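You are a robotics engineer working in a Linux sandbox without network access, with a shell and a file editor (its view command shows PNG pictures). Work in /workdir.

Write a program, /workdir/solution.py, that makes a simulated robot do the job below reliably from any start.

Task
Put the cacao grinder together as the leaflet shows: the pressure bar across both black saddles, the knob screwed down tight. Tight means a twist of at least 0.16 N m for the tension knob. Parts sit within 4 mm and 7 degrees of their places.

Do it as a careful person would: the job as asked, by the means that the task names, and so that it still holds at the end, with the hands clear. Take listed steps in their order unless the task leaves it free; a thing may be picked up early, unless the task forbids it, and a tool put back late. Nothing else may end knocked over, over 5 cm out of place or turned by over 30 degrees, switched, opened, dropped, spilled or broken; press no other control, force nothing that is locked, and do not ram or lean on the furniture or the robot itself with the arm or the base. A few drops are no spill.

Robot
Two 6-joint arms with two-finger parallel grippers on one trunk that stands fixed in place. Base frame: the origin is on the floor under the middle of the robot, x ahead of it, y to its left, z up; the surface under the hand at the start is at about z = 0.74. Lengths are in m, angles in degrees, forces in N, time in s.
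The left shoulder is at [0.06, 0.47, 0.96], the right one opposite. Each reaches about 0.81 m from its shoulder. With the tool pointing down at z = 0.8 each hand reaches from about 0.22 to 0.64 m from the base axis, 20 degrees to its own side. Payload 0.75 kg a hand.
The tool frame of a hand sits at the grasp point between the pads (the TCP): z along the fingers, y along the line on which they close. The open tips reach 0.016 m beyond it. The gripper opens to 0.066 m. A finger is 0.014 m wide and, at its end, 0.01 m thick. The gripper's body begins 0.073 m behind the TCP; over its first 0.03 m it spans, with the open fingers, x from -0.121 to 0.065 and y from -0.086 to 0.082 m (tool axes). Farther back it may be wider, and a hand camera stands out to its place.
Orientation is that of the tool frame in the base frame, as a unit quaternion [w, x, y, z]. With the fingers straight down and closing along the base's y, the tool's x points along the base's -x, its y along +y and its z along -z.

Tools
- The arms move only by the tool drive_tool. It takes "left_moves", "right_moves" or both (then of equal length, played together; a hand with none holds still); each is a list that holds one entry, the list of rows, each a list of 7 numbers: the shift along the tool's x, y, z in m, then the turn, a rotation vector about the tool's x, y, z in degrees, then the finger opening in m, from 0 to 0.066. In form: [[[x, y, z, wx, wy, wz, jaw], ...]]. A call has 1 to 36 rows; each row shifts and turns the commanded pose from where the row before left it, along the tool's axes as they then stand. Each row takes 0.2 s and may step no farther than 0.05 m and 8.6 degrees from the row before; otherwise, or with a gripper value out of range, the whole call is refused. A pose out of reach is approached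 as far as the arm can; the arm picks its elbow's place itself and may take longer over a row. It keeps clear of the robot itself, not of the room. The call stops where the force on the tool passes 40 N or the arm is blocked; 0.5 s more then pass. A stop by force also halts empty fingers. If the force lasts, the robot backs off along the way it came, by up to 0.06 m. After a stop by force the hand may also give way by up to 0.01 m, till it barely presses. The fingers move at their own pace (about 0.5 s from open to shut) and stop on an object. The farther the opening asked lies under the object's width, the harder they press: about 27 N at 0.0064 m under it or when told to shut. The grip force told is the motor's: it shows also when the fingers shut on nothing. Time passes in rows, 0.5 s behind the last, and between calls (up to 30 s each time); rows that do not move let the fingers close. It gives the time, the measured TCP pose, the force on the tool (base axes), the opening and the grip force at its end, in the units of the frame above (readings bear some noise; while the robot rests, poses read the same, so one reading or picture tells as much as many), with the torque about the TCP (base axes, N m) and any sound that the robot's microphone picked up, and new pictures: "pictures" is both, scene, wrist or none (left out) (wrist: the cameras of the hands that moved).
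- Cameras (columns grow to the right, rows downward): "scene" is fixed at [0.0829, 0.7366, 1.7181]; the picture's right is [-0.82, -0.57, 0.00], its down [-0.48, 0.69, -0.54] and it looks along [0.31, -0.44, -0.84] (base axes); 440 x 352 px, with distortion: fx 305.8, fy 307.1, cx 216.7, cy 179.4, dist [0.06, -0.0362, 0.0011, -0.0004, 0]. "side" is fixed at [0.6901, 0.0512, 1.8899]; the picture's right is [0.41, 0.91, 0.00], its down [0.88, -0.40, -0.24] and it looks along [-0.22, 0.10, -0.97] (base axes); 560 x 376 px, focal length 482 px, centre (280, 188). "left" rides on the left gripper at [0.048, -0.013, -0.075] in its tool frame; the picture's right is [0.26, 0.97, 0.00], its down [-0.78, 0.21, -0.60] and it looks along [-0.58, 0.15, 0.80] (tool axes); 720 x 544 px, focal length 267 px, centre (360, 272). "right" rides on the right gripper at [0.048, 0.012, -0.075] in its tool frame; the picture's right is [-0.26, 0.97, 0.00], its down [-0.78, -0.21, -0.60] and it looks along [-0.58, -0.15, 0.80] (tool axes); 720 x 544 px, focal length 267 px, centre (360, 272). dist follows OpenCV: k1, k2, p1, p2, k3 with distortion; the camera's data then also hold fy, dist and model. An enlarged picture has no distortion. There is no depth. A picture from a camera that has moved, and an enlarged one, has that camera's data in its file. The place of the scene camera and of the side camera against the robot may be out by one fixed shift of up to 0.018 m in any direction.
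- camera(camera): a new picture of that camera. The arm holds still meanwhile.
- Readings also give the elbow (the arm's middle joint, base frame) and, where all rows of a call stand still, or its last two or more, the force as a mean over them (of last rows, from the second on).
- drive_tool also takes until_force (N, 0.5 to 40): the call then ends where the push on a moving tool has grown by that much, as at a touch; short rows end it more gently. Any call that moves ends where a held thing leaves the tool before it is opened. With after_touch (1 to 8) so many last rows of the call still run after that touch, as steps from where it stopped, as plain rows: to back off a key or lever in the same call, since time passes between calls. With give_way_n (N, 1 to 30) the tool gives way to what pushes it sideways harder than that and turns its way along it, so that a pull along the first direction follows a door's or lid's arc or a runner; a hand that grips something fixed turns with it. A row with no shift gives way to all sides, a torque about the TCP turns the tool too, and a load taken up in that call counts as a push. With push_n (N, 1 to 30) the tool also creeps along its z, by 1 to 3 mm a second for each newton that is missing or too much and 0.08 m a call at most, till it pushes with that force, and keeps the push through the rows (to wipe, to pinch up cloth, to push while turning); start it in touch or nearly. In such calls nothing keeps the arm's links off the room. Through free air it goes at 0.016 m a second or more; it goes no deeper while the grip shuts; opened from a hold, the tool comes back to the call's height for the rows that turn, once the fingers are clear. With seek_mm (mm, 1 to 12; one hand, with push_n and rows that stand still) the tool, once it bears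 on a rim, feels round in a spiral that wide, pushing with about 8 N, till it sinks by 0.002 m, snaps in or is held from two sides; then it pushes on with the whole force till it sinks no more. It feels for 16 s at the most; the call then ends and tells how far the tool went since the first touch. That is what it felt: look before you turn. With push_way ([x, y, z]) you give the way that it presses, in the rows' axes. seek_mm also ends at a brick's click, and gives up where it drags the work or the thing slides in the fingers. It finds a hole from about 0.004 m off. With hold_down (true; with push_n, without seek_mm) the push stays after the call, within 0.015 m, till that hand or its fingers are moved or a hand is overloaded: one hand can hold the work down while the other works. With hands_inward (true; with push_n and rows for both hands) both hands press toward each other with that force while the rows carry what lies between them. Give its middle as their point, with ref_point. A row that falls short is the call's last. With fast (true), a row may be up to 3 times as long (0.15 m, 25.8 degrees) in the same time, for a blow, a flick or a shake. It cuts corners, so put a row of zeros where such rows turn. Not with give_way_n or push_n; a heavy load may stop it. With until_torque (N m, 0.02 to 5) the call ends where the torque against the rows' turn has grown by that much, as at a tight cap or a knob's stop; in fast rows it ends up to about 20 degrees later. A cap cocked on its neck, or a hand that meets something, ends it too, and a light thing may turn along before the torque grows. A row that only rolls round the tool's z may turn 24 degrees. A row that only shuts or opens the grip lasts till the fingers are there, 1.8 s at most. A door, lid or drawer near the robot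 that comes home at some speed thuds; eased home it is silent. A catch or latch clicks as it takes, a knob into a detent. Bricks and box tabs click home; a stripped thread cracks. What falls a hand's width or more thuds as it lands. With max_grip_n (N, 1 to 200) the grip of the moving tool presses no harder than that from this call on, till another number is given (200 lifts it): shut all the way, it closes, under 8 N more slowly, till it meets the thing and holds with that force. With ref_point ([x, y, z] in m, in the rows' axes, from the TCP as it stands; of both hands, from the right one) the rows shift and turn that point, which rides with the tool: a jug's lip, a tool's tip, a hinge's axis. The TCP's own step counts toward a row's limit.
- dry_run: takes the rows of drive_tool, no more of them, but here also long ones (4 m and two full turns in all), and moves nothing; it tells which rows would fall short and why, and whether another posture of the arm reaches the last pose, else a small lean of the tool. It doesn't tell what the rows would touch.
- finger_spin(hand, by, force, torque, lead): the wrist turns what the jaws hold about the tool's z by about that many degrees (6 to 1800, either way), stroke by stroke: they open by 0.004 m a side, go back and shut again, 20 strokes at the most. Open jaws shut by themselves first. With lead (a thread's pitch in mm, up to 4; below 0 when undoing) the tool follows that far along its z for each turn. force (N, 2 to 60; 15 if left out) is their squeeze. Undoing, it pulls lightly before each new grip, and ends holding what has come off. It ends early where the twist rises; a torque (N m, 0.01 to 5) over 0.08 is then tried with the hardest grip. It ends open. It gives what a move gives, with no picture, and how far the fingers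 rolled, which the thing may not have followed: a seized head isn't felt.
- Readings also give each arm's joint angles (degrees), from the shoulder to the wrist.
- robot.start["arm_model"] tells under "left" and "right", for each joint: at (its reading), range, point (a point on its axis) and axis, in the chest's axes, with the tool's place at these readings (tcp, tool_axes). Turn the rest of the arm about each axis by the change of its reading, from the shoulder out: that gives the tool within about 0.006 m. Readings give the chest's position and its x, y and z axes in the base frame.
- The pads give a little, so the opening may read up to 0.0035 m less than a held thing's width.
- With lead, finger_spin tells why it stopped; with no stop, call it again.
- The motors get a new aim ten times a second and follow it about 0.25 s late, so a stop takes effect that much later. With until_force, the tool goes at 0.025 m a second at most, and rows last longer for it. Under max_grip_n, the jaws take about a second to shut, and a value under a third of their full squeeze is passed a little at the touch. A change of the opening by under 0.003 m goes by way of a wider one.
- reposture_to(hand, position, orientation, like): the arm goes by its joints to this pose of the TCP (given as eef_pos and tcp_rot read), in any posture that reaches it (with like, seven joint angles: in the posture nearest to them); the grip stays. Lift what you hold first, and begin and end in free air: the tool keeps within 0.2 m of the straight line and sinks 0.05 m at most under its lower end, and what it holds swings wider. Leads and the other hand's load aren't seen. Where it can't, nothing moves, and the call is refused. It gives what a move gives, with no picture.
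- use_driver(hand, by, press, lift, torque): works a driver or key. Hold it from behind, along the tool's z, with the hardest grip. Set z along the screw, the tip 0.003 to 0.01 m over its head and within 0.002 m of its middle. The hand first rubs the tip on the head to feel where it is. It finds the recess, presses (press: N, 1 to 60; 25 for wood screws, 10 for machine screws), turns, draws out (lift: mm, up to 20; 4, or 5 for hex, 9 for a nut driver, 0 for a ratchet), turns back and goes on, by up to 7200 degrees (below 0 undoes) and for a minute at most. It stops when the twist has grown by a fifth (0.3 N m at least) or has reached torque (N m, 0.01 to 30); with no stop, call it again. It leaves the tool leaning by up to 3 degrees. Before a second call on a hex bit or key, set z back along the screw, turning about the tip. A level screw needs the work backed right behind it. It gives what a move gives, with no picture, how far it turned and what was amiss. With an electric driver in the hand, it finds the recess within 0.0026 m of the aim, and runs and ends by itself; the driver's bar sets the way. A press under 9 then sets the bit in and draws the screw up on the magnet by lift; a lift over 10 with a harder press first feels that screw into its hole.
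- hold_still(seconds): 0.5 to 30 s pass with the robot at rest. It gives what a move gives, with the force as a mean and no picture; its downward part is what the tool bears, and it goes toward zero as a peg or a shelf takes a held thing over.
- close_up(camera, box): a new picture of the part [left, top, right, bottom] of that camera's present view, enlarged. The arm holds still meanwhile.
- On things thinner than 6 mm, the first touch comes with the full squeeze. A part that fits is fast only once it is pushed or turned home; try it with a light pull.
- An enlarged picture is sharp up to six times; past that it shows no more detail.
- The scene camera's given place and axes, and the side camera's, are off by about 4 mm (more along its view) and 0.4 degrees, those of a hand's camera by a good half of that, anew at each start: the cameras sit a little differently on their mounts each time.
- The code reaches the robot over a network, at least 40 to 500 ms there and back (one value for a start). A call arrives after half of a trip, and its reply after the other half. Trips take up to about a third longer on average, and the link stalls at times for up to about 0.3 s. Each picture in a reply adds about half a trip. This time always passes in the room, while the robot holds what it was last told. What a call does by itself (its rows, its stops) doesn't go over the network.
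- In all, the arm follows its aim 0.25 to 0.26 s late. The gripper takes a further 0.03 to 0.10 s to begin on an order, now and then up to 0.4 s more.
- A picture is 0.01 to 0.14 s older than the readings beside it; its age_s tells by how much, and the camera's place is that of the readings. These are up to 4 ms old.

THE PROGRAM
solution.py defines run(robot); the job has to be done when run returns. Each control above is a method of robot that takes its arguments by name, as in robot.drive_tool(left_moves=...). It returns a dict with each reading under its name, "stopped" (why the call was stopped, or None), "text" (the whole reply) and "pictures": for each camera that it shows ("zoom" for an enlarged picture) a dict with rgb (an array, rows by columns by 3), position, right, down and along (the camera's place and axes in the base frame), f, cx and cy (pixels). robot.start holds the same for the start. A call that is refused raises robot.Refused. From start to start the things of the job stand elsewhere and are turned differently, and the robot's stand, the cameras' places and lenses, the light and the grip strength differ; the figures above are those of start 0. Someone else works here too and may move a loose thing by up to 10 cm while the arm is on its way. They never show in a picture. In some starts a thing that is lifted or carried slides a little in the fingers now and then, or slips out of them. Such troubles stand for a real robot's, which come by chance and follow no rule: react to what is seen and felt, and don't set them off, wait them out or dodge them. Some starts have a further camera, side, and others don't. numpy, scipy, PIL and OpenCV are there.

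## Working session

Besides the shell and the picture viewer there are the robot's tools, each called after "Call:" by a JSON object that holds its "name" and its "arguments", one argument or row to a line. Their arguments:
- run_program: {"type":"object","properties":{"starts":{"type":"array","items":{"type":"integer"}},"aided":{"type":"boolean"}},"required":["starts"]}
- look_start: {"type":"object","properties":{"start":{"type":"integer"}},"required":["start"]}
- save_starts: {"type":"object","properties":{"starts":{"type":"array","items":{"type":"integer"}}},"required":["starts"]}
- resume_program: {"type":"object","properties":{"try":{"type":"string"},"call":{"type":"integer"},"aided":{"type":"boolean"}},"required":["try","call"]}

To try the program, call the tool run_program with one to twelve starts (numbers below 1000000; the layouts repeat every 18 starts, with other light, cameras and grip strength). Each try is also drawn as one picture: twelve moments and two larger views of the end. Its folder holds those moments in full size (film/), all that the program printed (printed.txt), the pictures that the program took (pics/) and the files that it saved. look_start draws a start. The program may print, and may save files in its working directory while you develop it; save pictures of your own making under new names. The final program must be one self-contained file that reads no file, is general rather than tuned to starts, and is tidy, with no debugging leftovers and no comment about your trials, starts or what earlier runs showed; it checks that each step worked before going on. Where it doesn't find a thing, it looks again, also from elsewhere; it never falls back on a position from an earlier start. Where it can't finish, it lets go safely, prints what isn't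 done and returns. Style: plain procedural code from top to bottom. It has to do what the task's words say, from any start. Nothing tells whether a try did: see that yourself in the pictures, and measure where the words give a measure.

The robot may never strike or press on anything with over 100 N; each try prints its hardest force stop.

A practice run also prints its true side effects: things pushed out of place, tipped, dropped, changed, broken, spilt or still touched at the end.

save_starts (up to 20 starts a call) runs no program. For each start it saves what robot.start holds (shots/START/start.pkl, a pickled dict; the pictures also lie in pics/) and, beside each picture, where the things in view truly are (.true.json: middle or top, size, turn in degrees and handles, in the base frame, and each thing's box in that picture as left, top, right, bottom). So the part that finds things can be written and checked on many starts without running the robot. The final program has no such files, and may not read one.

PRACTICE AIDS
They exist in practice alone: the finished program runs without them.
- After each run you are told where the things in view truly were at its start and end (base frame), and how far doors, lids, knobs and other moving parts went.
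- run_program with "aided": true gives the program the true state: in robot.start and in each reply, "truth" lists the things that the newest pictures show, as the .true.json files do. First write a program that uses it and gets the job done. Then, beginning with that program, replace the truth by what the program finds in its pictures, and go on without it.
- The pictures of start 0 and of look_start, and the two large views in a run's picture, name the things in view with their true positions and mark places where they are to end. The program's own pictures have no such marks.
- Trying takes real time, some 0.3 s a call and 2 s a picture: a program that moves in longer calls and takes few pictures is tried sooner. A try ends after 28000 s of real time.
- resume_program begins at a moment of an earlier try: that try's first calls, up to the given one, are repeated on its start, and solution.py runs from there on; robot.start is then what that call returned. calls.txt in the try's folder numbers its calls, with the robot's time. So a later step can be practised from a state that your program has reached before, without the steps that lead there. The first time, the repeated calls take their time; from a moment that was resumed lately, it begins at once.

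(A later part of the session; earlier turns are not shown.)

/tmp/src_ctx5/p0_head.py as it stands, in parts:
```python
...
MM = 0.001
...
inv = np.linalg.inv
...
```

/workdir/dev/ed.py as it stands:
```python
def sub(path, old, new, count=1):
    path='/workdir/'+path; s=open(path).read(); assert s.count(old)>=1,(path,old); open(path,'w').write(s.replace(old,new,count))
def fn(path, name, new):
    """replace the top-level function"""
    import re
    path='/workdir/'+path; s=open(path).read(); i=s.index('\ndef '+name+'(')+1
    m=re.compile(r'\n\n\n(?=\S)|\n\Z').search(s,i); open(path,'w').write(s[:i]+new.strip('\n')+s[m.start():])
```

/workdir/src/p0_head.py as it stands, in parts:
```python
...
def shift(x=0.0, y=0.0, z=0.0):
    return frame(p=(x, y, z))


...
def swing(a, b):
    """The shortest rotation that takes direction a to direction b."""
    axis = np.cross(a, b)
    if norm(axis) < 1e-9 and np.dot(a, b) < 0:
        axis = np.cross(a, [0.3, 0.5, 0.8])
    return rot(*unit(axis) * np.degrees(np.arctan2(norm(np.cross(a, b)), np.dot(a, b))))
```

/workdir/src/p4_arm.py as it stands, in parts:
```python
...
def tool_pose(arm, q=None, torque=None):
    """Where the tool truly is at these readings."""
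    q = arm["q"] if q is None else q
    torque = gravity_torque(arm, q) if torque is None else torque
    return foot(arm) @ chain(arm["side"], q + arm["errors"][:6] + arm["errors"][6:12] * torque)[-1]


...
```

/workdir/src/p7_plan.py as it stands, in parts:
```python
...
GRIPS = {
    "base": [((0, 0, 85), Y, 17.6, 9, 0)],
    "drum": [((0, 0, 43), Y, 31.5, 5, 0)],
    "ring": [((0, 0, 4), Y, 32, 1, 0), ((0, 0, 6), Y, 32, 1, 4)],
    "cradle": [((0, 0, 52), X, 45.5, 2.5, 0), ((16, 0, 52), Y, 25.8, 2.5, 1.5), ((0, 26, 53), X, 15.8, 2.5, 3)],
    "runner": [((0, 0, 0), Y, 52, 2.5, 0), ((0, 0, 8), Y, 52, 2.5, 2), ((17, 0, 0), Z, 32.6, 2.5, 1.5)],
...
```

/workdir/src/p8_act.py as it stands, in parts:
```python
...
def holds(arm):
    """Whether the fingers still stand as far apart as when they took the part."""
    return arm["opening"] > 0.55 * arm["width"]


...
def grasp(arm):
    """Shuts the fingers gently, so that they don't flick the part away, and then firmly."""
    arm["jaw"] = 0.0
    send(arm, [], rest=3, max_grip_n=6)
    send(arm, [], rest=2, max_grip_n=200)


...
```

```bash
cd /workdir; cat src/p8_act.py
```

```text
# ---------------------------------------------------------------- moving about

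HOVER = 0.05
ROUND = ("drum", "ring", "seat", "spring", "knob")


def heights_to_joints(arm, T, heights):
    path = [joints_for(arm, shift(z=height) @ T) for height in heights]
    return [q for q in path if q is not None]


def climb(arm, T):
    """Poses in steps straight up from T, drawn in toward the shoulder where that is out of reach."""
    inward = unit((SHOULDER * [1, arm["side"], 1] - T[:3, 3]) * [1, 1, 0])
    poses = [T]
    while poses[-1][2, 3] < 1.15:
        options = np.array([frame(p=0.02 * UP + pull * inward) @ poses[-1] for pull in np.arange(0, 0.04, 0.002)])
        good = within_limits(rough_joints(arm, options))
        if not good.any():
            break
        poses.append(options[good.argmax()])
    return poses


def carried_points(arm):
    points = hand_points(round(max(arm["jaw"], arm["opening"]) / MM))
    if arm["held"]:
        points = np.vstack([points, np.float32(carry(arm["hold"], part_points(arm["held"]["name"])))])
    return points


def line_clearance(arm, room, a, b):
    """The clearance of the hand, its load and the forearm while the joints go straight from a to b."""
    q = np.linspace(a, b, int(np.abs(a - b) @ [1, 1, 1, 0.4, 0.4, 0.2]) + 2)
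    poses = np.array([shift(z=-0.01) @ tool_pose(arm, angles, np.zeros(6)) for angles in q])
    if not within_limits(q[1:-1]).all():
        return 0
    return min(clearance_at(room, poses, carried_points(arm)).min(), forearm_clearance(room, arm, poses, q).min())


def ready_joints(arm):
    return solve(arm["side"], frame(DOWN, (0.3, 0.47 * arm["side"], 1.1)))


def route(arm, room, T):
    """Joint angles that lead up from where the hand is, across above everything, and down to T; None if there are none."""
    ends = [climb(arm, tool_pose(arm)), climb(arm, T)]
    joints = [[joints_for(arm, pose) for pose in poses] for poses in ends]
    if any(q is None for q in joints[0] + joints[1]):
        return None
    free = [clearance_at(room, shift(z=-0.01) @ np.array(poses), carried_points(arm)) for poses in ends]
    for needed, detour in itertools.product((20, 12, 5), (False, True)):
        for height in np.arange(0.78, 1.17, 0.03):
            i, j = (next((k for k, pose in enumerate(poses) if pose[2, 3] >= height and room_at[k] >= needed), len(poses) - 1)
                    for poses, room_at in zip(ends, free))
            corners = [joints[0][i], joints[1][j]]
            if detour:
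                corners.insert(1, np.r_[np.mean(corners, 0)[0], ready_joints(arm)[1:5], np.mean(corners, 0)[5]])
            if all(line_clearance(arm, room, a, b) >= needed for a, b in zip(corners, corners[1:])):
                return joints[0][1:i + 1] + corners[1:] + joints[1][:j + 1][::-1]
    return None


def travel(arm, things, T):
    """Takes the hand to T and lets it come to rest. Tells whether it got there."""
    now = tool_pose(arm)
    if gap(shift(z=T[2, 3] - now[2, 3]) @ now, T) < (3 * MM, 3) and gap(now, T)[1] < 3:
        path = heights_to_joints(arm, T, np.linspace(now[2, 3] - T[2, 3], 0, 4)[1:])
    else:
        path = route(arm, make_room(things, [arm["held"]]), T)
    if not path or not follow(arm, path, 0.6 if arm["load"] > 0.3 else 1.0, rest=1):
        return False
    order(arm, arm["aim"])
    return True


def park(arms, things, but=None):
    """Takes the arms out of each other's way."""
    for arm in arms:
        if arm is not but and np.abs(arm["q"] - ready_joints(arm)).max() > 8:
            travel(arm, things, tool_pose(arm, ready_joints(arm)))


def move_vertically(arm, T, pace=0.4, rest=0, free=True):
    """Takes the hand to T, which lies above or below it."""
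    drop = tool_pose(arm)[2, 3] - T[2, 3]
    heights = np.linspace(drop, 0, int(abs(drop) / 0.015) + 3)
    path = heights_to_joints(arm, T, heights)
    if arm["load"] == MASSES["drum"]:
        places = (T @ arm["hold"])[:3, 3] + np.outer(heights, UP)
        path = (heavy_path(arm, upright(tool_pose(arm) @ arm["hold"], 0), places, arm["hold"]) or [path])[0]
    return follow(arm, path[1:], pace, rest, free)


def set_jaw(arm, opening):
    arm["jaw"] = float(np.clip(opening, 0, OPEN))
    send(arm, [], rest=2)


# ---------------------------------------------------------------- looking closely

def enlarged(arm, box):
    """A view of this part of the hand camera's picture, taken again while the arm still creeps."""
    for _ in range(3):
        before = tool_pose(arm)
        picture = arm["robot"].close_up(camera=arm["hand"], box=[round(float(side)) for side in box])["pictures"]["zoom"]
        take_readings(arm, arm["robot"].hold_still(seconds=0.5))
        if gap(tool_pose(arm), before)[0] < 0.7 * MM:
            break
    return hand_view(arm, picture)


def take_picture(arm, points=None):
    """A view from where the hand rests, enlarged around the points if there are any."""
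    size = np.array(arm["lens"]["rgb"].shape[1::-1])
    box = np.r_[0, 0, size]
    if points is not None:
        pixels = project({**arm["lens"], "pose": tool_pose(arm) @ camera_mount(arm)}, points).clip(0, size)
        half = size / 2 * np.clip(((np.ptp(pixels, axis=0) + 40) / size).max(), 1 / 6, 1)
        centre = np.clip((pixels.min(0) + pixels.max(0)) / 2, half, size - half)
        box = np.r_[centre - half, centre + half]
    return enlarged(arm, box)


def corners_of(thing):
    return carry(thing["pose"], thing["shape"]["corners"])


def refit(thing, views, things, prior, reach):
    """The best pose near the thing's supposed one, and the share of its edges found there."""
    motion, share = best_fit(views, placed([thing]), prior, reach, placed(all_but(things, thing)))
    return motion @ thing["pose"], share


def check_lying(thing, views, things):
    """Corrects the pose of a loose thing. Gives the pose in which this camera sees it, or None."""
    board = named(things, "board")[0]
    share, seen = fit_lying(thing["shape"], thing["pose"], views, board, placed(all_but(things, thing)), 5 * MM)
    if share < enough(thing):
        return None
    put_at(thing, seen, board)
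    centre = carry(seen, thing["shape"]["middle"])
    sight, off = centre - views[0]["pose"][:3, 3], centre[2] - middle(thing)[2]
    along_sight = sight / sight[2] * (np.clip(off, -1.5 * MM, 0) - off)
    return frame(p=along_sight + off * UP) @ thing["pose"]


def check_hold(arm, views, things):
    """Corrects how the part sits between the pads, where it may have slid or swung. Tells whether it is seen there."""
    thing, tool, found = arm["held"], views[0]["tool"], []
    needed, unlikely = (0.4, 0.08) if thing["name"] == "runner" else (enough(thing), 0.18)
    prior = spread((2, 0.5, 2.5), (1.5, 1.5 if thing["name"] == "knob" else 5, 1.5), tool[:3, :3])
    guesses = [(np.eye(4), 2.5, 0), (np.eye(4), 6, 0.03), (shift(z=-4 * MM), 4, 0.03), (shift(z=4 * MM), 4, 0.03)]
    guesses += [(nudge(np.radians([0, 0, 0, 0, swung, 0]), PAD), 4, unlikely) for swung in (12, -12, 24, -24, 36, -36)]
    for motion, reach, handicap in guesses:
        thing["pose"] = tool @ motion @ arm["hold"]
        pose, share = refit(thing, views, things, prior, reach * MM)
        found.append((share - handicap, share, pose))
        if share - handicap > needed + unlikely:
            break
    _, share, pose = max(found, key=lambda option: option[0])
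    if share > needed:
        arm["hold"] = inv(tool) @ pose
    thing["pose"] = tool @ arm["hold"]
    return share > needed


def riders_of(carrier, things):
    """The carrier and the parts that are seated on it."""
    kinds = {"base": STEPS, "cradle": ("runner", "saddle", "scraper")}.get(carrier["name"], ())
    return [carrier] + [thing for thing in named(things, *kinds) if thing.get("seated")]


def check_carrier(carrier, views, things):
    """Corrects the pose of the base or the cradle, with all that sits on it. Tells whether it is seen."""
    firm = [carrier] + named(riders_of(carrier, things)[1:], "drum")
    scene, blockers, starts = placed(firm), placed(all_but(things, *firm)), [np.eye(4)]
    prior = spread((2, 2, 0.6), (0.15, 0.15, 1)) if carrier["name"] == "base" else spread((2, 2, 0.6), (0.5, 0.5, 3))
    for yaw in (0,) if carrier["name"] == "base" else (0, 4, -4):
        turned = carrier["pose"] @ turn(z=yaw) @ inv(carrier["pose"])
        slides = slide_search(views[0], [(shape, turned @ T) for shape, T in scene], 8 * MM, blockers)
        starts += [slide @ turned for _, slide in slides]
    motion, share, _ = max((fit(views, scene, prior, 3 * MM, blockers, start) for start in starts), key=lambda found: found[1])
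    if share > 0.4:
        for thing in riders_of(carrier, things):
            thing["pose"] = motion @ thing["pose"]
    return share > 0.4


def look_at(arms, things, point, radius, earlier):
    """A wide and an enlarged view of the surroundings of the point, from another side than the earlier views."""
    turns = np.array([frame(rot(z=heading) @ rot(y=-tilt) @ DOWN @ rot(z=spin)) for heading in range(-90, 91, 30)
                      for tilt in (0, 15, 30, 45) for spin in range(0, 360, 60)])
    sights, room, options = turns[:, :3, :3] @ unit(np.array([-0.22, 0, 1])), make_room(things), []
    around = point + 0.5 * radius * np.array([X, -X, Y, -Y, 0 * X])
    for arm, distance in itertools.product(arms, (0.17, 0.24, 0.31)):
        tools = turns.copy()
        tools[:, :3, 3] = point - distance * sights - turns[:, :3, :3] @ arm["eye"][:3, 3]
        q = rough_joints(arm, tools)
        costs = strain(q) + 4 * (1 + sights[:, 2]) + np.abs(np.nan_to_num(q) - arm["q"]).max(1) / 150
        costs += 15 * abs(distance - 0.12 - 1.5 * radius)
        for view in earlier:
            costs += 12 * np.maximum(sights @ unit(point - view["pose"][:3, 3]) - 0.85, 0)
        for i in np.argsort(costs)[:np.isfinite(costs).sum()][:40]:
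            if clearance_at(room, tools[i:i + 1], hand_points(66))[0] >= 20:
                view = {**arm["lens"], "pose": tools[i] @ arm["eye"], "blockers": []}
                taller = [thing for thing in all_but(things) if not covered(point, [thing])]
                options.append((costs[i] - 6 * shows(view, around, taller).mean(), arm, tools[i]))
    for _, arm, tool in sorted(options, key=lambda option: option[0])[:4]:
        park(arms, things, but=arm)
        arm["jaw"] = arm["jaw"] if arm["held"] else OPEN
        if travel(arm, things, tool):
            return [take_picture(arm), take_picture(arm, point + radius * np.vstack([np.eye(3), -np.eye(2, 3)]))]
    return []


# ---------------------------------------------------------------- picking and placing

def locate(arm, thing, things):
    """The pose in which the hand's camera sees the loose thing, or None. A runner may have rolled on a little."""
    seen = check_lying(thing, [take_picture(arm, corners_of(thing))], things)
    if seen is None and thing["name"] == "runner":
        way, board = np.cross(thing["pose"][:3, 2], UP), named(things, "board")[0]
        views = [take_picture(arm, np.vstack([corners_of(thing) + 0.06 * way, corners_of(thing) - 0.06 * way]))]
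        share, T = max((fit_lying(thing["shape"], frame(p=rolled * way) @ thing["pose"], views, board,
                                  placed(all_but(things, thing)), 4 * MM) for rolled in np.arange(-0.06, 0.061, 0.008)),
                       key=lambda found: found[0])
        if share > enough(thing) + 0.08:
            put_at(thing, T, board)
            seen = check_lying(thing, [take_picture(arm, corners_of(thing))], things)
    return seen


def holds(arm):
    """Whether the fingers still stand as far apart as when they took the part."""
    return arm["opening"] > 0.55 * arm["width"]


def let_go(arm, spare=SPARE):
    arm["held"] = None
    set_jaw(arm, arm["width"] + spare)
    if arm["load"] > 0.3:
        arm["habit"] = arm["unladen habit"]
    arm["load"] = 0.0


def reach_down(arm, tool):
    """Lowers the open hand to this pose, from above again if it doesn't get there closely. Tells whether it is down."""
    for _ in range(3):
        move_vertically(arm, shift(z=0.016) @ tool)
        if offset(arm, tool, PAD)[2] < -0.026 and push(arm) > 12:
            return False
        settle(arm, shift(z=0.016) @ tool, PAD, 1.5 * MM, 4 * MM, 2)
        move_vertically(arm, shift(z=1.5 * MM) @ tool, 0.15, free=False)
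        aside, bears = settle(arm, tool, PAD, 1.0 * MM, 0.8 * MM), push(arm) > 16
        if bears:
            sync(arm, arm["q"])
        if aside < (3 if bears else 2) * MM and offset(arm, tool, PAD)[2] > -(4.5 if bears else 2) * MM:
            break
    return offset(arm, tool, PAD)[2] > -6 * MM


def grasp(arm):
    """Shuts the fingers gently, so that they don't flick the part away, and then firmly."""
    arm["jaw"] = 0.0
    send(arm, [], rest=3, max_grip_n=6)
    send(arm, [], rest=2, max_grip_n=200)


def pick_up(plan, things):
    """Takes the thing as planned. Gives what went wrong, or None."""
    arm, thing = plan["arm"], plan["thing"]
    thing["pose"], arm["width"] = plan["from"], plan["width"]
    room = make_room(things, [thing])
    lift = lift_to_clear(room, thing["name"], thing["pose"])
    hover = climb(arm, thing["pose"] @ plan["grip"])[:int(max(HOVER, lift + 0.02) / 0.02 + 1.5)][-1]
    roomy = clearance_at(make_room(things), [hover], hand_points(66))[0] >= 5
    arm["jaw"] = OPEN if roomy else min(OPEN, plan["width"] + SPARE)
    if not travel(arm, things, hover):
        return "no way"
    seen = locate(arm, thing, things)
    if seen is None:
        return "not there"
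    if thing["name"] in ROUND + ("runner",) and thing["name"] != "knob":
        seen = seen @ turn(z=rotvec(inv(seen) @ plan["from"])[2])
    tool, planned = seen @ plan["grip"], plan["from"] @ plan["grip"]
    arm["jaw"] = min(OPEN, plan["width"] + SPARE)
    distance, angle = gap(tool @ frame(p=PAD), planned @ frame(p=PAD))
    tight = clearance_at(room, [thing["pose"] @ plan["grip"]], hand_points(round(arm["jaw"] / MM)))[0] < 3
    if (angle > 6 or distance > (4 * MM if tight or thing["name"] == "drum" else 0.07)) and not plan.get("insist"):
        return "lies otherwise"
    if not within_limits(rough_joints(arm, tool)):
        return "lies otherwise"
    if distance > 4 * MM:
        hover = frame(p=(tool - planned)[:3, 3]) @ hover
        move_vertically(arm, hover)
    down = reach_down(arm, shift(z=-0.4 * MM) @ tool)
    grip = inv(seen) @ tool_pose(arm)
    if down:
        grasp(arm)
    if not holds(arm) or arm["opening"] > plan["width"] + 3 * MM:
        thing["failed grips"] = thing.get("failed grips", []) + [tool]
        let_go(arm)
        move_vertically(arm, hover, rest=3)
        return "missed"
    thing["failed grips"] = []
    square_on = frame(swing(grip[:3, 1], plan["grip"][:3, 1]) @ grip[:3, :3])
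    square_on[:3, 3] = carry(grip, PAD) - square_on[:3, :3] @ PAD
    square_on = square_on @ shift(y=(plan["grip"][:3, 3] - square_on[:3, 3]) @ square_on[:3, 1])
< truncated lines 312-371 >
...M:
            break
        height = lower(arm, target, point)


def follow_carrier(plan, views, things):
    """Moves the plan's target along with the thing that it rides on, as the views show that. Tells whether they do."""
    carrier = seats(plan["thing"]["name"], things)[1]
    on_carrier = inv(carrier["pose"]) @ plan["to"]
    seen = check_carrier(carrier, views, things)
    plan["to"] = carrier["pose"] @ on_carrier
    return seen


def is_home(plan, things, point):
    """Whether the held part has gone down into its seat, and not beside it. The cradle may have turned to take it in."""
    arm, carrier = plan["arm"], seats(plan["thing"]["name"], things)[1]
    if height_above(arm, plan["to"], point) > 4 * MM:
        return False
    if astray(arm, plan["to"], point) > 3.5 * MM and carrier["name"] == "cradle":
        follow_carrier(plan, [take_picture(arm)], things)
    return astray(arm, plan["to"], point) < 6 * MM


def lowest_point(arm, target):
    """The middle of the held part's underside at the target, in the tool's frame."""
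    shape = arm["held"]["shape"]
    underside = np.r_[carry(target, shape["middle"])[:2], carry(target, shape["corners"])[:, 2].min()]
    return carry(arm["hold"] @ inv(target), underside)


def bring_over(plan, things):
    """Carries the held part to just above its target and checks both. Gives what went wrong, or None."""
    arm, thing = plan["arm"], plan["thing"]
    room, arm["outward"] = make_room(things, [thing]), np.zeros(3)
    plan["lift"] = lift_to_clear(room, thing["name"], plan["to"])
    if thing["name"] == "knob" and plan["final"]:
        plan["to"] = plan["to"] @ turn(z=sweep(arm, room, plan["to"], plan["to"] @ inv(arm["hold"]))[0])
    if thing["name"] == "drum":
        start = tool_pose(arm) @ arm["hold"]
        found = heavy_path(arm, start, drum_places(room, start, plan["to"]), arm["hold"])
        there = found and follow(arm, found[0], 0.6, rest=3)
    else:
        there = travel(arm, things, shift(z=plan["lift"] + 0.012) @ plan["to"] @ inv(arm["hold"]))
    thing["pose"] = tool_pose(arm) @ arm["hold"]
    if not holds(arm):
        return "slipped"
    if not there:
        return "not carried"
    views = [take_picture(arm, np.vstack([corners_of(thing), corners_of(thing) - 0.03 * UP]))]
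    if not check_hold(arm, views, things) and plan["final"] and thing["name"] != "drum":
        return "askew in the hand"
    if not plan["final"] or thing["name"] == "drum":
        return None
    if not follow_carrier(plan, views + [take_picture(arm)], things):
        return "seat not there"
    carrier = seats(thing["name"], things)[1]
    if carrier["name"] == "cradle":
        arm["outward"] = unit((plan["to"] - carrier["pose"])[:3, 3] * [1, 1, 0])
    tool, points = plan["to"] @ inv(arm["hold"]), hand_points(round(arm["opening"] / MM))
    if joints_for(arm, tool) is None or clearance_at(make_room(things, [thing]), [shift(z=3 * MM) @ tool], points)[0] < 0:
        return "askew in the hand"
    return None


def put_down(plan, things):
    """Carries the held part to its target and lowers it there. Gives what went wrong, or None.

    A runner would swing between the pads if it were pushed, so it is lifted and aimed a little differently instead."""
    arm, thing = plan["arm"], plan["thing"]
    wary = plan["final"] and thing["name"] == "runner"
    for inward, lag in ((0.7, 3.2), (1.5, 3.5), (0, 4), (0.7, 5), (2.2, 6), (-0.7, 7)) if wary else [(0, np.inf)] * 4:
        trouble = bring_over(plan, things)
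        if trouble:
            return trouble
        target = frame(p=-inward * MM * arm["outward"]) @ plan["to"]
        point = lowest_point(arm, target)
        for height in (6 * MM, MM):
            move_vertically(arm, above(arm, target, plan["lift"] + height), 0.15)
        if plan["final"]:
            settle(arm, above(arm, target, plan["lift"] + MM), point, 0.7 * MM, 3 * MM, yaw=8 if thing["name"] in ROUND else 1)
        if wary or not plan["final"]:
            home = lower(arm, target, point, lag * MM) < 12 * MM
        elif thing["name"] == "knob":
            home = lower(arm, target, point) < 6 * MM and start_thread(arm, target, things)
        else:
            work_in(arm, target, point, plan["lift"])
            home, target = is_home(plan, things, point), plan["to"]
        thing["pose"] = tool_pose(arm) @ arm["hold"]
        if not holds(arm):
            return "slipped"
        if home:
            thing["pose"] = above(arm, target, -plan["drop"]) @ arm["hold"]
            return None
    return "stuck"


def withdraw(arm, things, height):
    """Lets go, with the fingers as far apart as there is room for, and lifts the hand away."""
    room, spares = make_room(things), np.array([27, 18]) * MM
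    fingers_at = [hand_points(round(min(arm["width"] + spare, OPEN) / MM))[HAND_SHARES != 0] for spare in spares]
    let_go(arm, max(spares[[clearance_at(room, [tool_pose(arm)], points)[0] >= 3 for points in fingers_at]], default=SPARE))
    move_vertically(arm, climb(arm, tool_pose(arm))[:int(height / 0.02 + 1.9)][-1])
    set_jaw(arm, OPEN)


def lay_down(arm, arms, things):
    """Puts the held part on a free place of the board, or failing that where it came from."""
    thing = arm["held"]
    room, target = make_room(things, [thing]), arm["taken from"]
    if thing["name"] != "drum":
        places, lay = free_places(arms, room, named(things, "board")[0], thing["name"])
        grip = {"pose": inv(arm["hold"])[None], "width": np.array([arm["width"]])}
        costs, twins = hold_costs([arm], room, thing["name"], grip, places, 0.03)
        if np.isfinite(costs).any():
            best = (costs[:, 0, 0] + lay).argmin()
            target = places[best] @ symmetries(thing["name"])[twins[best, 0, 0]]
    if put_down({"arm": arm, "thing": thing, "to": target, "final": False, "drop": 0}, things) and holds(arm):
        held = tool_pose(arm) @ arm["hold"]
        beneath = shift(z=TABLE - carry(held, thing["shape"]["corners"])[:, 2].min()) @ held
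        arm["outward"] = np.zeros(3)
        lower(arm, beneath, lowest_point(arm, beneath))
        thing["pose"] = tool_pose(arm) @ arm["hold"]
    withdraw(arm, things, HOVER)


def square_cradle(plan, arms, things):
    """Swings the cradle, which has play on the shaft, square to the base by the scraper that was just set in."""
    arm, scraper = plan["arm"], plan["thing"]
    base, cradle = named(things, "base")[0], named(things, "cradle")[0]
    park(arms, things, but=arm)
    for _ in range(3):
        there = travel(arm, things, shift(z=HOVER) @ scraper["pose"] @ plan["grip"])
        seen = there and check_carrier(cradle, [take_picture(arm), take_picture(arm, corners_of(cradle))], things)
        yaw = (rotvec(base["pose"] @ inv(cradle["pose"]))[2] + 90) % 180 - 90
        if not seen or abs(yaw) < 1.5:
            return
        tool, arm["jaw"] = scraper["pose"] @ plan["grip"], plan["width"] + SPARE
        if reach_down(arm, tool):
            grasp(arm)
            motion = nudge(np.radians([0, 0, 0, 0, 0, yaw + 0.5 * np.sign(yaw)]), cradle["pose"][:3, 3])
            settle(arm, motion @ tool, PAD, 0.7 * MM, 2 * MM, yaw=1.5)
            for rider in riders_of(cradle, things):
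                rider["pose"] = motion @ rider["pose"]
        withdraw(arm, things, HOVER)


def drag(arms, things, thing):
    """Draws a part out of an awkward place with the fingertips. Tells whether it is seen in a new one.

    The soft arm presses with a few newtons when it is aimed a little way into the part."""
    arm, tool, way = plan_drag(arms, things, thing) or (None, None, None)
    if arm is None:
        return False
    touch, arm["jaw"] = inv(thing["pose"]) @ tool, OPEN
    park(arms, things, but=arm)
    seen = locate(arm, thing, things) if travel(arm, things, climb(arm, tool)[:4][-1]) else None
    if seen is None or not within_limits(rough_joints(arm, seen @ touch)):
        return False
    tool, before, arm["jaw"] = seen @ touch, middle(thing), 0.0
    move_vertically(arm, shift(z=0.016) @ tool)
    settle(arm, shift(z=0.016) @ tool, PAD, 1.5 * MM, 8 * MM, 2)
    move_vertically(arm, shift(z=-0.012) @ tool, 0.15, free=False)
    pressed, path = tool_pose(arm), [joints_for(arm, shift(z=-0.012) @ step @ tool) for step in way[1:]]
    follow(arm, [q for q in path if q is not None], 0.1, 2, free=False)
    thing["pose"], thing["failed grips"] = frame(p=-offset(arm, pressed, PAD)[:3] * [1, 1, 0]) @ thing["pose"], []
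    sync(arm, arm["q"])
    move_vertically(arm, climb(arm, tool_pose(arm))[:4][-1])
    set_jaw(arm, OPEN)
    return locate(arm, thing, things) is not None and norm(middle(thing) - before) > 0.015


def pull_base(arms, things, tool, way):
    """Takes the shaft low down and draws the base along the board."""
    arm, base = arms[0], named(things, "base")[0]
    park(arms, things, but=arm)
    arm["jaw"], arm["width"], grip = OPEN, 0.0176, inv(base["pose"]) @ tool
    if not travel(arm, things, shift(z=0.04) @ tool) or not check_carrier(base, [take_picture(arm)], things):
        return
    arm["jaw"], tool = 0.034, base["pose"] @ grip
    move_vertically(arm, tool)
    settle(arm, tool, PAD, 1.5 * MM, 2 * MM, 3)
    set_jaw(arm, 0)
    for _ in range(6):
        done = (tool_pose(arm) - tool)[:3, 3] @ way / (way @ way)
        path = [joints_for(arm, frame(p=share * way + 5 * MM * UP) @ tool) for share in np.arange(done + 0.1, 1.2, 0.1)]
        if done > 0.9 or not holds(arm) or any(q is None for q in path):
            break
        follow(arm, path, 0.1, free=False)
    base["pose"] = frame(p=(tool_pose(arm) - tool)[:3, 3] * [1, 1, 0]) @ base["pose"]
    sync(arm, arm["q"])
    set_jaw(arm, OPEN)
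    move_vertically(arm, shift(z=0.04) @ tool_pose(arm))


# ---------------------------------------------------------------- the knob

PITCH, THREAD_START, THREAD_END = 1.25 * MM, 208 * MM, 201 * MM
TIGHT = 0.3  # N m above the wrist's friction: about twice the least that counts as tight


def screwed(shaft, angle):
    """The motion that follows the shaft's thread by this angle; below 0 it screws down."""
    return shaft @ shift(z=PITCH * angle / 360) @ turn(z=angle) @ inv(shaft)


def sweep(arm, room, shaft, tool):
    """The first and the last angle of the longest stroke that the hand can make round the shaft from this pose.

    A slanting hand is swung round by the whole arm, which keeps to its path only with a well bent elbow."""
    angles = np.arange(360, -361, -6)
    poses = np.array([shaft @ turn(z=angle) @ inv(shaft) @ tool for angle in angles])
    q = rough_joints(arm, poses)
    good = np.maximum(strain(q), strain(rough_joints(arm, shift(z=0.022) @ poses))) < 2
    good &= (q[:, 2] > 38) | (tool[2, 2] < -0.995)
    good[good] = good.any() and clearance_at(room, poses[good], hand_points(66)) >= 3
    joined = good[:-1] & good[1:] & (np.abs(np.diff(q, axis=0)).max(1) < 15)
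    ends = np.flatnonzero(np.diff(np.r_[0, joined, 0])).reshape(-1, 2)
    return angles[ends[np.diff(ends).argmax()]] if len(ends) else (0, 0)


def stroke(arm, shaft, tool, start, end, **options):
    """Takes the hand along the thread from one angle to another. Tells whether it got through."""
    angles = np.linspace(start, end, int((start - end) / 7.5) + 2)[1:]
    path = [joints_for(arm, screwed(shaft, angle) @ tool) for angle in angles]
    return follow(arm, [q for q in path if q is not None], free=False, **options)


def twist(arm):
    return arm["reply"][arm["hand"] + "_torque"][2]


def start_thread(arm, target, things):
    """Presses the held knob on the shaft's tip and turns it. Tells by a light pull whether the thread has taken it."""
    shaft, tool = named(things, "base")[0]["pose"], above(arm, target, -7 * MM)
    move_vertically(arm, tool, 0.1, free=False)
    first, last = sweep(arm, make_room(things, [arm["held"]]), shaft, tool)
    stroke(arm, shaft, tool, 0, np.clip(last - first + 12, -300, -12), until_torque=0.3)
    pressed = tool_pose(arm)
    for pull in np.arange(5, 18, 4) * MM:
        move_vertically(arm, shift(z=pull) @ pressed, 0.15, free=False)
        risen = (tool_pose(arm) - pressed)[2, 3]
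        if risen > 7 * MM or pull - risen > 8 * MM:
            break
    if risen < 7 * MM:
        sync(arm, arm["q"])
    return risen < 7 * MM


def turn_knob(arm, shaft, tool, span, idle_twists):
    """Grips the knob and turns it by up to span degrees, in short steps once it resists. Tells whether it is tight."""
    set_jaw(arm, 0)
    if not holds(arm) or stroke(arm, shaft, tool, 0, -span, until_torque=0.12):
        idle_twists.append(twist(arm))
        return False
    reached, twists = (rotvec(tool_pose(arm) @ inv(tool))[2] - 10) % 360 - 350, [0.0]
    for angle in np.arange(reached, max(reached - 60, -span), -2):
        stroke(arm, shaft, tool, angle, angle - 2)
        twists.append(twist(arm))
        if min(twists[-2:]) > np.clip(np.median(idle_twists), 0.05, 0.3) + TIGHT:
            return True
    return False


def screw_down(arms, arm, knob, things):
    """Screws the started knob down stroke by stroke. Gives what went wrong, or None."""
    base, room = named(things, "base")[0], make_room(things, [knob])
    grips = [shift(z=0.019) @ turn(y=tilt) @ frame(DOWN) @ shift(z=-0.008) for tilt in (0, 10, -10, 20, -20, 30, -30, 40, -40)]
    tight, height, idle_twists = False, THREAD_START, [twist(arm)]
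    for _ in range(40):
        yaw = rotvec(upright(inv(base["pose"]) @ tool_pose(arm) @ arm["hold"], 0))[2]
        knob["pose"] = base["pose"] @ shift(z=max(height - 0.5 * MM, THREAD_END)) @ turn(z=yaw)
        withdraw(arm, things, 0.02)
        options = [(*sweep(each, room, base["pose"], knob["pose"] @ grip), each, grip) for each in arms for grip in grips]
        first, last, arm, grip = max(options, key=lambda option: min(option[0] - option[1], 130))
        tool, arm["width"], arm["jaw"] = knob["pose"] @ turn(z=first) @ grip, GRIPS["knob"][0][2] * MM, OPEN
        park(arms, things, but=arm)
        if not travel(arm, things, shift(z=0.022) @ tool):
            return "no way"
        pose, share = refit(knob, [take_picture(arm, corners_of(knob))], things, spread(2, (1.5, 1.5, 20)), 3 * MM)
        pose = pose if share > enough(knob) else knob["pose"]
        tool = shift(z=(pose - knob["pose"])[2, 3]) @ tool
        knob["pose"], height, arm["hold"] = pose, (inv(base["pose"]) @ pose)[2, 3], inv(tool) @ pose
        if tight:
            return None if height < THREAD_END + 2.5 * MM else "jammed"
        move_vertically(arm, tool, 0.15, free=False)
        settle(arm, tool, np.array([0, 0, 0.008]), 1.0 * MM, 2 * MM, 3, 3)
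        pressed = shift(z=-5 * MM * (height > THREAD_START - 0.7 * MM)) @ tool
        tight = turn_knob(arm, base["pose"], pressed, min(first - last, 330), idle_twists)
        if not holds(arm):
            break
    trouble = "not tight" if holds(arm) else "not there"
    withdraw(arm, things, HOVER)
    return trouble
```

```bash
cd /workdir; sed -n 305,372p src/p8_act.py; for f in runs/04[0-9]*/log.txt runs/05*/log.txt; do awk -v f=$f '/ PLAN /{p=$0} /jaw 0  \[/{j=$0} /pick missed/{print substr(f,6,13), substr(p,1,90), "|", j}' $f; done | sed 's/\[[0-9]* [0-9]*\]//g; s/   */ /g' | cut -c1-170
```

```text
        let_go(arm)
        move_vertically(arm, hover, rest=3)
        return "missed"
    thing["failed grips"] = []
    square_on = frame(swing(grip[:3, 1], plan["grip"][:3, 1]) @ grip[:3, :3])
    square_on[:3, 3] = carry(grip, PAD) - square_on[:3, :3] @ PAD
    square_on = square_on @ shift(y=(plan["grip"][:3, 3] - square_on[:3, 3]) @ square_on[:3, 1])
    arm["hold"], arm["held"], arm["load"] = inv(square_on), thing, MASSES.get(thing["name"], 0.02)
    arm["taken from"], arm["unladen habit"] = thing["pose"], arm["habit"]
    if thing["name"] != "drum":
        move_vertically(arm, shift(z=hover[2, 3] - tool[2, 3]) @ tool, 0.25)
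    return None if holds(arm) else "slipped"


def above(arm, target, height):
    """The tool's pose that holds the part this high above the target.

    A round part keeps its present turn. A saddle keeps out from the cradle's hub till its legs are past it."""
    if arm["held"]["name"] in ROUND:
        target = target @ turn(z=rotvec(inv(target) @ tool_pose(arm) @ arm["hold"])[2])
    out = np.interp(height, (0.02, 0.028), (0.6 * MM, 3 * MM)) if arm["held"]["name"] == "saddle" else 0
    return frame(p=height * UP + out * arm["outward"]) @ target @ inv(arm["hold"])


def height_above(arm, target, point):
    return -offset(arm, above(arm, target, 0), point)[2]


def lower(arm, target, point, lag=np.inf):
    """Lowers the held part toward the target in short steps, till it is there or catches. Gives the height left.

    High above the target it counts as caught as soon as it lags this far behind."""
    heights, habit, halts = [np.inf, height_above(arm, target, point)], arm["habit"], 0
    while True:
        aim = max(heights[-1] - 9 * MM, 0)
        through = move_vertically(arm, above(arm, target, aim), 0.12)
        heights.append(height_above(arm, target, point))
        there = heights[-1] < (3 if aim == 0 else 1.2) * MM
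        halts = halts + 1 if heights[-2] - heights[-1] < 2 * MM or heights[-3] - heights[-1] < 9 * MM else 0
        caught = halts > (0 if push(arm) > 8.5 else 2) or aim > 0.018 and heights[-1] - aim > lag
        if not through or there or caught:
            arm["habit"] = habit
            return heights[-1]


def feel_in(arm):
    """Lets the held part feel for its hole with a light push, and pushes it home."""
    down = read_pose(arm, arm["reply"])[:3, :3].T @ -UP
    take_readings(arm, arm["robot"].drive_tool(**{arm["hand"] + "_moves": [[[0.0] * 6 + [arm["jaw"]]] * 2]},
                                               push_n=8, seek_mm=4, push_way=down.tolist()))
    sync(arm, arm["q"])


def astray(arm, target, point):
    return norm(offset(arm, above(arm, target, 0), point)[:2])


def work_in(arm, target, point, lift):
    """Lowers the held part onto its seat from this high. Where it catches, it is aimed anew or feels its way."""
    height = lower(arm, target, point)
    if height > lift - 0.012 and astray(arm, target, point) > 1.5 * MM:
        move_vertically(arm, above(arm, target, height + 5 * MM), 0.15)
        settle(arm, above(arm, target, height + 3 * MM), point, 0.7 * MM, 2 * MM, yaw=2)
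        height = lower(arm, target, point)
    while height > 3 * MM and holds(arm):
        feel_in(arm)
        if not 3 * MM < height_above(arm, target, point) < height - 4 * MM or astray(arm, target, point) > 10 * MM:
            break
045_start59/l PLAN knob left 3.6 final tilt 15 15 w 37 from [401. 59. 766.] to [445. 206. 97 | jaw 0 [(0.2, 7.5), (0.2, 8.1)]
046_start75/l PLAN seat left 3.1 final tilt 5 7 w 26 from [296. -52. 765.] to [439. 146. 922. | jaw 0 [(0.3, 0.0), (0.3, 0.1)]
046_start76/l PLAN cradle left 2.7 final tilt 45 45 w 46 from [547. 15. 784.] to [511. 231. 8 | jaw 0 [(19.8, 3.8), (18.8, 32.6)]
047_start85/l PLAN spring left 1.8 final tilt 0 0 w 18 from [287. 91. 764.] to [423. 268. 93 | jaw 0 [(0.1, 14.5), (0.1, 14.8)]
048_start73/l PLAN scraper right 10.4 relay tilt 20 -4 w 42 from [ 528. -273. 752.] to [465. | jaw 0 [(28.7, 4.0), (0.0, 23.7)]
048_start88/l PLAN saddle right 13.9 relay tilt -43 -38 w 53 from [ 639. -180. 765.] to [548. | jaw 0 [(0.0, 22.8), (0.0, 22.5)]
048_start89/l PLAN bar left 3.8 final tilt 30 30 w 22 from [ 360. -110. 759.] to [514. 162. | jaw 0 [(0.0, 17.1), (0.0, 17.4)]
050_start104/ PLAN scraper right 27.7 relay tilt -35 32 w 46 from [ 643. -169. 760.] to [494 | jaw 0 [(25.2, 3.6), (13.4, 26.1)]
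051_start106/ PLAN scraper left 31.8 relay tilt -53 34 w 46 from [719. 108. 779.] to [442. 74 | jaw 0 [(13.8, 6.8), (12.9, 31.2)]
051_start106/ PLAN saddle right 11.5 relay tilt 35 30 w 53 from [ 638. -180. 766.] to [472. | jaw 0 [(0.0, 25.0), (0.0, 25.0)]
```

```bash
cd /workdir; python - <<'E'
import sys; sys.path.insert(0,'dev')
from ed import *
sub('src/p8_act.py','''    grip = inv(seen) @ tool_pose(arm)
    if down:
        grasp(arm)
''','''    grip, point, axis = inv(seen) @ tool_pose(arm), plan["grip"][:3, 3], plan["grip"][:3, 1]
    if down:
        grasp(arm)
    for spot, way, width, _, _ in GRIPS[thing["name"]]:  # a part that is taken askew may swing round onto its flats
        if not holds(arm) and abs(arm["opening"] - width * MM) < 1.5 * MM and abs(way @ axis) > 0.25:
            point, axis, arm["width"] = np.array(spot) * MM, way * np.sign(way @ axis), width * MM
''')
sub('src/p8_act.py','''swing(grip[:3, 1], plan["grip"][:3, 1]) @ grip[:3, :3])''','''swing(grip[:3, 1], axis) @ grip[:3, :3])''')
sub('src/p8_act.py','''shift(y=(plan["grip"][:3, 3] - square_on[:3, 3]) @ square_on[:3, 1])''','''shift(y=(point - square_on[:3, 3]) @ axis)''')
sub('src/p8_act.py','''    return None if holds(arm) else "slipped"


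def above''','''    return "slipped" if not holds(arm) else None if arm["width"] == plan["width"] else "turned in the hand"


def above''')
E
cat dev/build.py; grep -n "^def \|^[A-Z_]* *=\|^if \|^for " dev/harness.py | head -80; tail -45 dev/harness.py
```

```text
"""build.py [dev]: writes /workdir/solution.py from src (with the logging harness appended for dev)."""
import sys,glob
s=''.join(open(f).read() for f in sorted(glob.glob('/workdir/src/p*.py')))
if sys.argv[1:]==['dev']:
    h=open('/workdir/dev/harness.py').read(); i,j=h.index('def restore('),h.index('def tilt(')
    s+='\n\n'+h[:i]+h[j:]+'''
real_run=run
def run(robot):
    real_run(Proxy(robot))
    import resource; log('END cpu',round(time.process_time()),'rss',resource.getrusage(0).ru_maxrss//1024)
'''
open('/workdir/solution.py','w').write(s); compile(s,'solution.py','exec'); print(len(s.split('\n')),'lines')
4:LOG=open('log.txt','w'); CALLS=[0]; NOW=[0.0]; PIC=[0]; LAST={}
5:def log(*a): print(f'[{CALLS[0]} {NOW[0]:.0f}]',*a,file=LOG,flush=True)
19:def d6(T,p=None):
22:def overlay(tag,views,scenes,blockers=()):
29:def wrap(name):
33:def strip(t): return {k:v for k,v in t.items() if k not in('top',) and (k!='shape' or t['name']=='leaflet')}
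34:def dump_case(tag,views,things,**more):
39:def _(real,thing,views,things,prior,reach):
43:def _(real,*a):
46:def _(real,thing,views,things):
52:def _(real,arm,views,things):
57:def _(real,carrier,views,things):
61:def _(real,arm,T,point,*a,**k):
65:def _(real,arm,T,*a,**k):
68:def _(real,arm,o):
71:def _(real,arm):
77:def _(real,arm,aim):
81:def _(real,arm,things,T):
84:def _(real,arm,target,point,*a):
87:def _(real,arm):
89:def checkpoint(arms,things,**more):
93:def restore(robot,path):
98:def preloaded(robot):
105:def tilt(T): return round(np.degrees(np.arccos(min(1,-T[2,2]))))*(1 if T[2,0]>0 else -1)
107:def true_near(thing):
111:def _(real,p,arms,things):
115:def _(real,p,things):
118:def _(real,p,things):
121:def _(real,*a):
124:def _(real,arms,things,x,goal,views):
127:def _(real,*a):
132:def _(real,arms,things,point,radius,earlier=()):
137:def _(real,arms,things,spot,names):
140:def _(real,wide,views,things):
143:def _(real,arms,things,thing):
146:def _(real,arms,things,tool,way):
154:def _(real,arms,*a):
160:def _(real,arm,shaft,tool,start,end,*a,**k):
163:def _(real,arm,shaft,tool,span,idle):
166:def _(real,arms,arm,knob,things):
169:def _(real,*a):
172:def _(real,p,things,point):
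175:def _(real,p,arms,things):
179:def _(real,w,v,things):
183:def _(real,*a):
186:def _(real,arms,*a):
188:def traced(name):
196:def _(real,arms,things,name):
201:def _(real,arms,things):
204:MOVES=open('moves.pkl','wb')
206:def _(real,arm,aims,pace=1.0,rest=0,**k):
213:def _(real,arms,things,x):
216:def _(real,arms,things,x):

@wrap('board_end')
def _(real,*a):
    r=real(*a); log('board end',round(r*1000)); return r
@wrap('map_big_things')
def _(real,arms,*a):
    things,S=real(arms,*a); log('BIG',[(t['name'],(t['pose'][:2,3]*1000).round(),sum(s['thing'] is t and s['miss']<8 for s in S),sum(s['thing'] is t for s in S)) for t in things]); return things,S
def traced(name):
    @wrap(name)
    def _(real,*a):
        try: return real(*a)
        except Exception:
            import traceback; log('EXCEPTION',traceback.format_exc()); raise
traced('work')
@wrap('fit_part')
def _(real,arms,things,name):
    checkpoint(arms,things,step=len(STEPS)-len(open_steps(things))); r=real(arms,things,name)
    if not r: log('GAVE UP',name)
    return r
@wrap('make_way')
def _(real,arms,things):
    checkpoint(arms,things,step=-1); return real(arms,things)

MOVES=open('moves.pkl','wb')
@wrap('send')
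def _(real,arm,aims,pace=1.0,rest=0,**k):
    before=arm['q']; r=real(arm,aims,pace,rest,**k)
    if len(aims) and r:
        import inspect as I; pickle.dump(dict(call=CALLS[0],hand=arm['hand'],before=before,q=arm['q'],aim=arm['aim'],prev=aims[-2] if len(aims)>1 else None,way=arm['way'],load=arm['load'],pace=pace,torque=gravity_torque(arm,arm['q']),bare=gravity_torque({**arm,'load':0.0},arm['q']),lead=lead(arm,arm['q'],arm['way']),stack=[f.function for f in I.stack(0)[1:9] if f.function not in('_','<lambda>')]),MOVES); MOVES.flush()
    return r

@wrap('plan_drag')
def _(real,arms,things,x):
    r=real(arms,things,x); log('DRAG PLAN',x['name'],(middle(x)*1000).round(),r and (r[0]['hand'],tilt(r[1]),(carry(inv(x['pose'])@r[1],PAD)*1000).round(),(r[2][[4,8],:2,3]*1000).round().tolist())); return r
@wrap('drag')
def _(real,arms,things,x):
    checkpoint(arms,things,step=len(STEPS)-len(open_steps(things))); f=globals()['follow']
    def spy(arm,path,*a,**k):
        r=f(arm,path,*a,**k)
        if a[:1]==(0.1,): log('  dragged',r,d6(tool_pose(arm)@inv(tool_pose(arm,path[-1])),carry(tool_pose(arm),PAD)),arm['reply'][arm['hand']+'_wrist_force'])
        return r
    globals()['follow']=spy
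    try: r=real(arms,things,x)
    finally: globals()['follow']=f
    log('DRAGGED',r,(middle(x)*1000).round(),true_near(x)); return r
```

```bash
cd /workdir; python dev/build.py dev; cat >> solution.py <<'E'

def fit_part(arms, things, name):
    return False
E
```

```text
2944 lines
```

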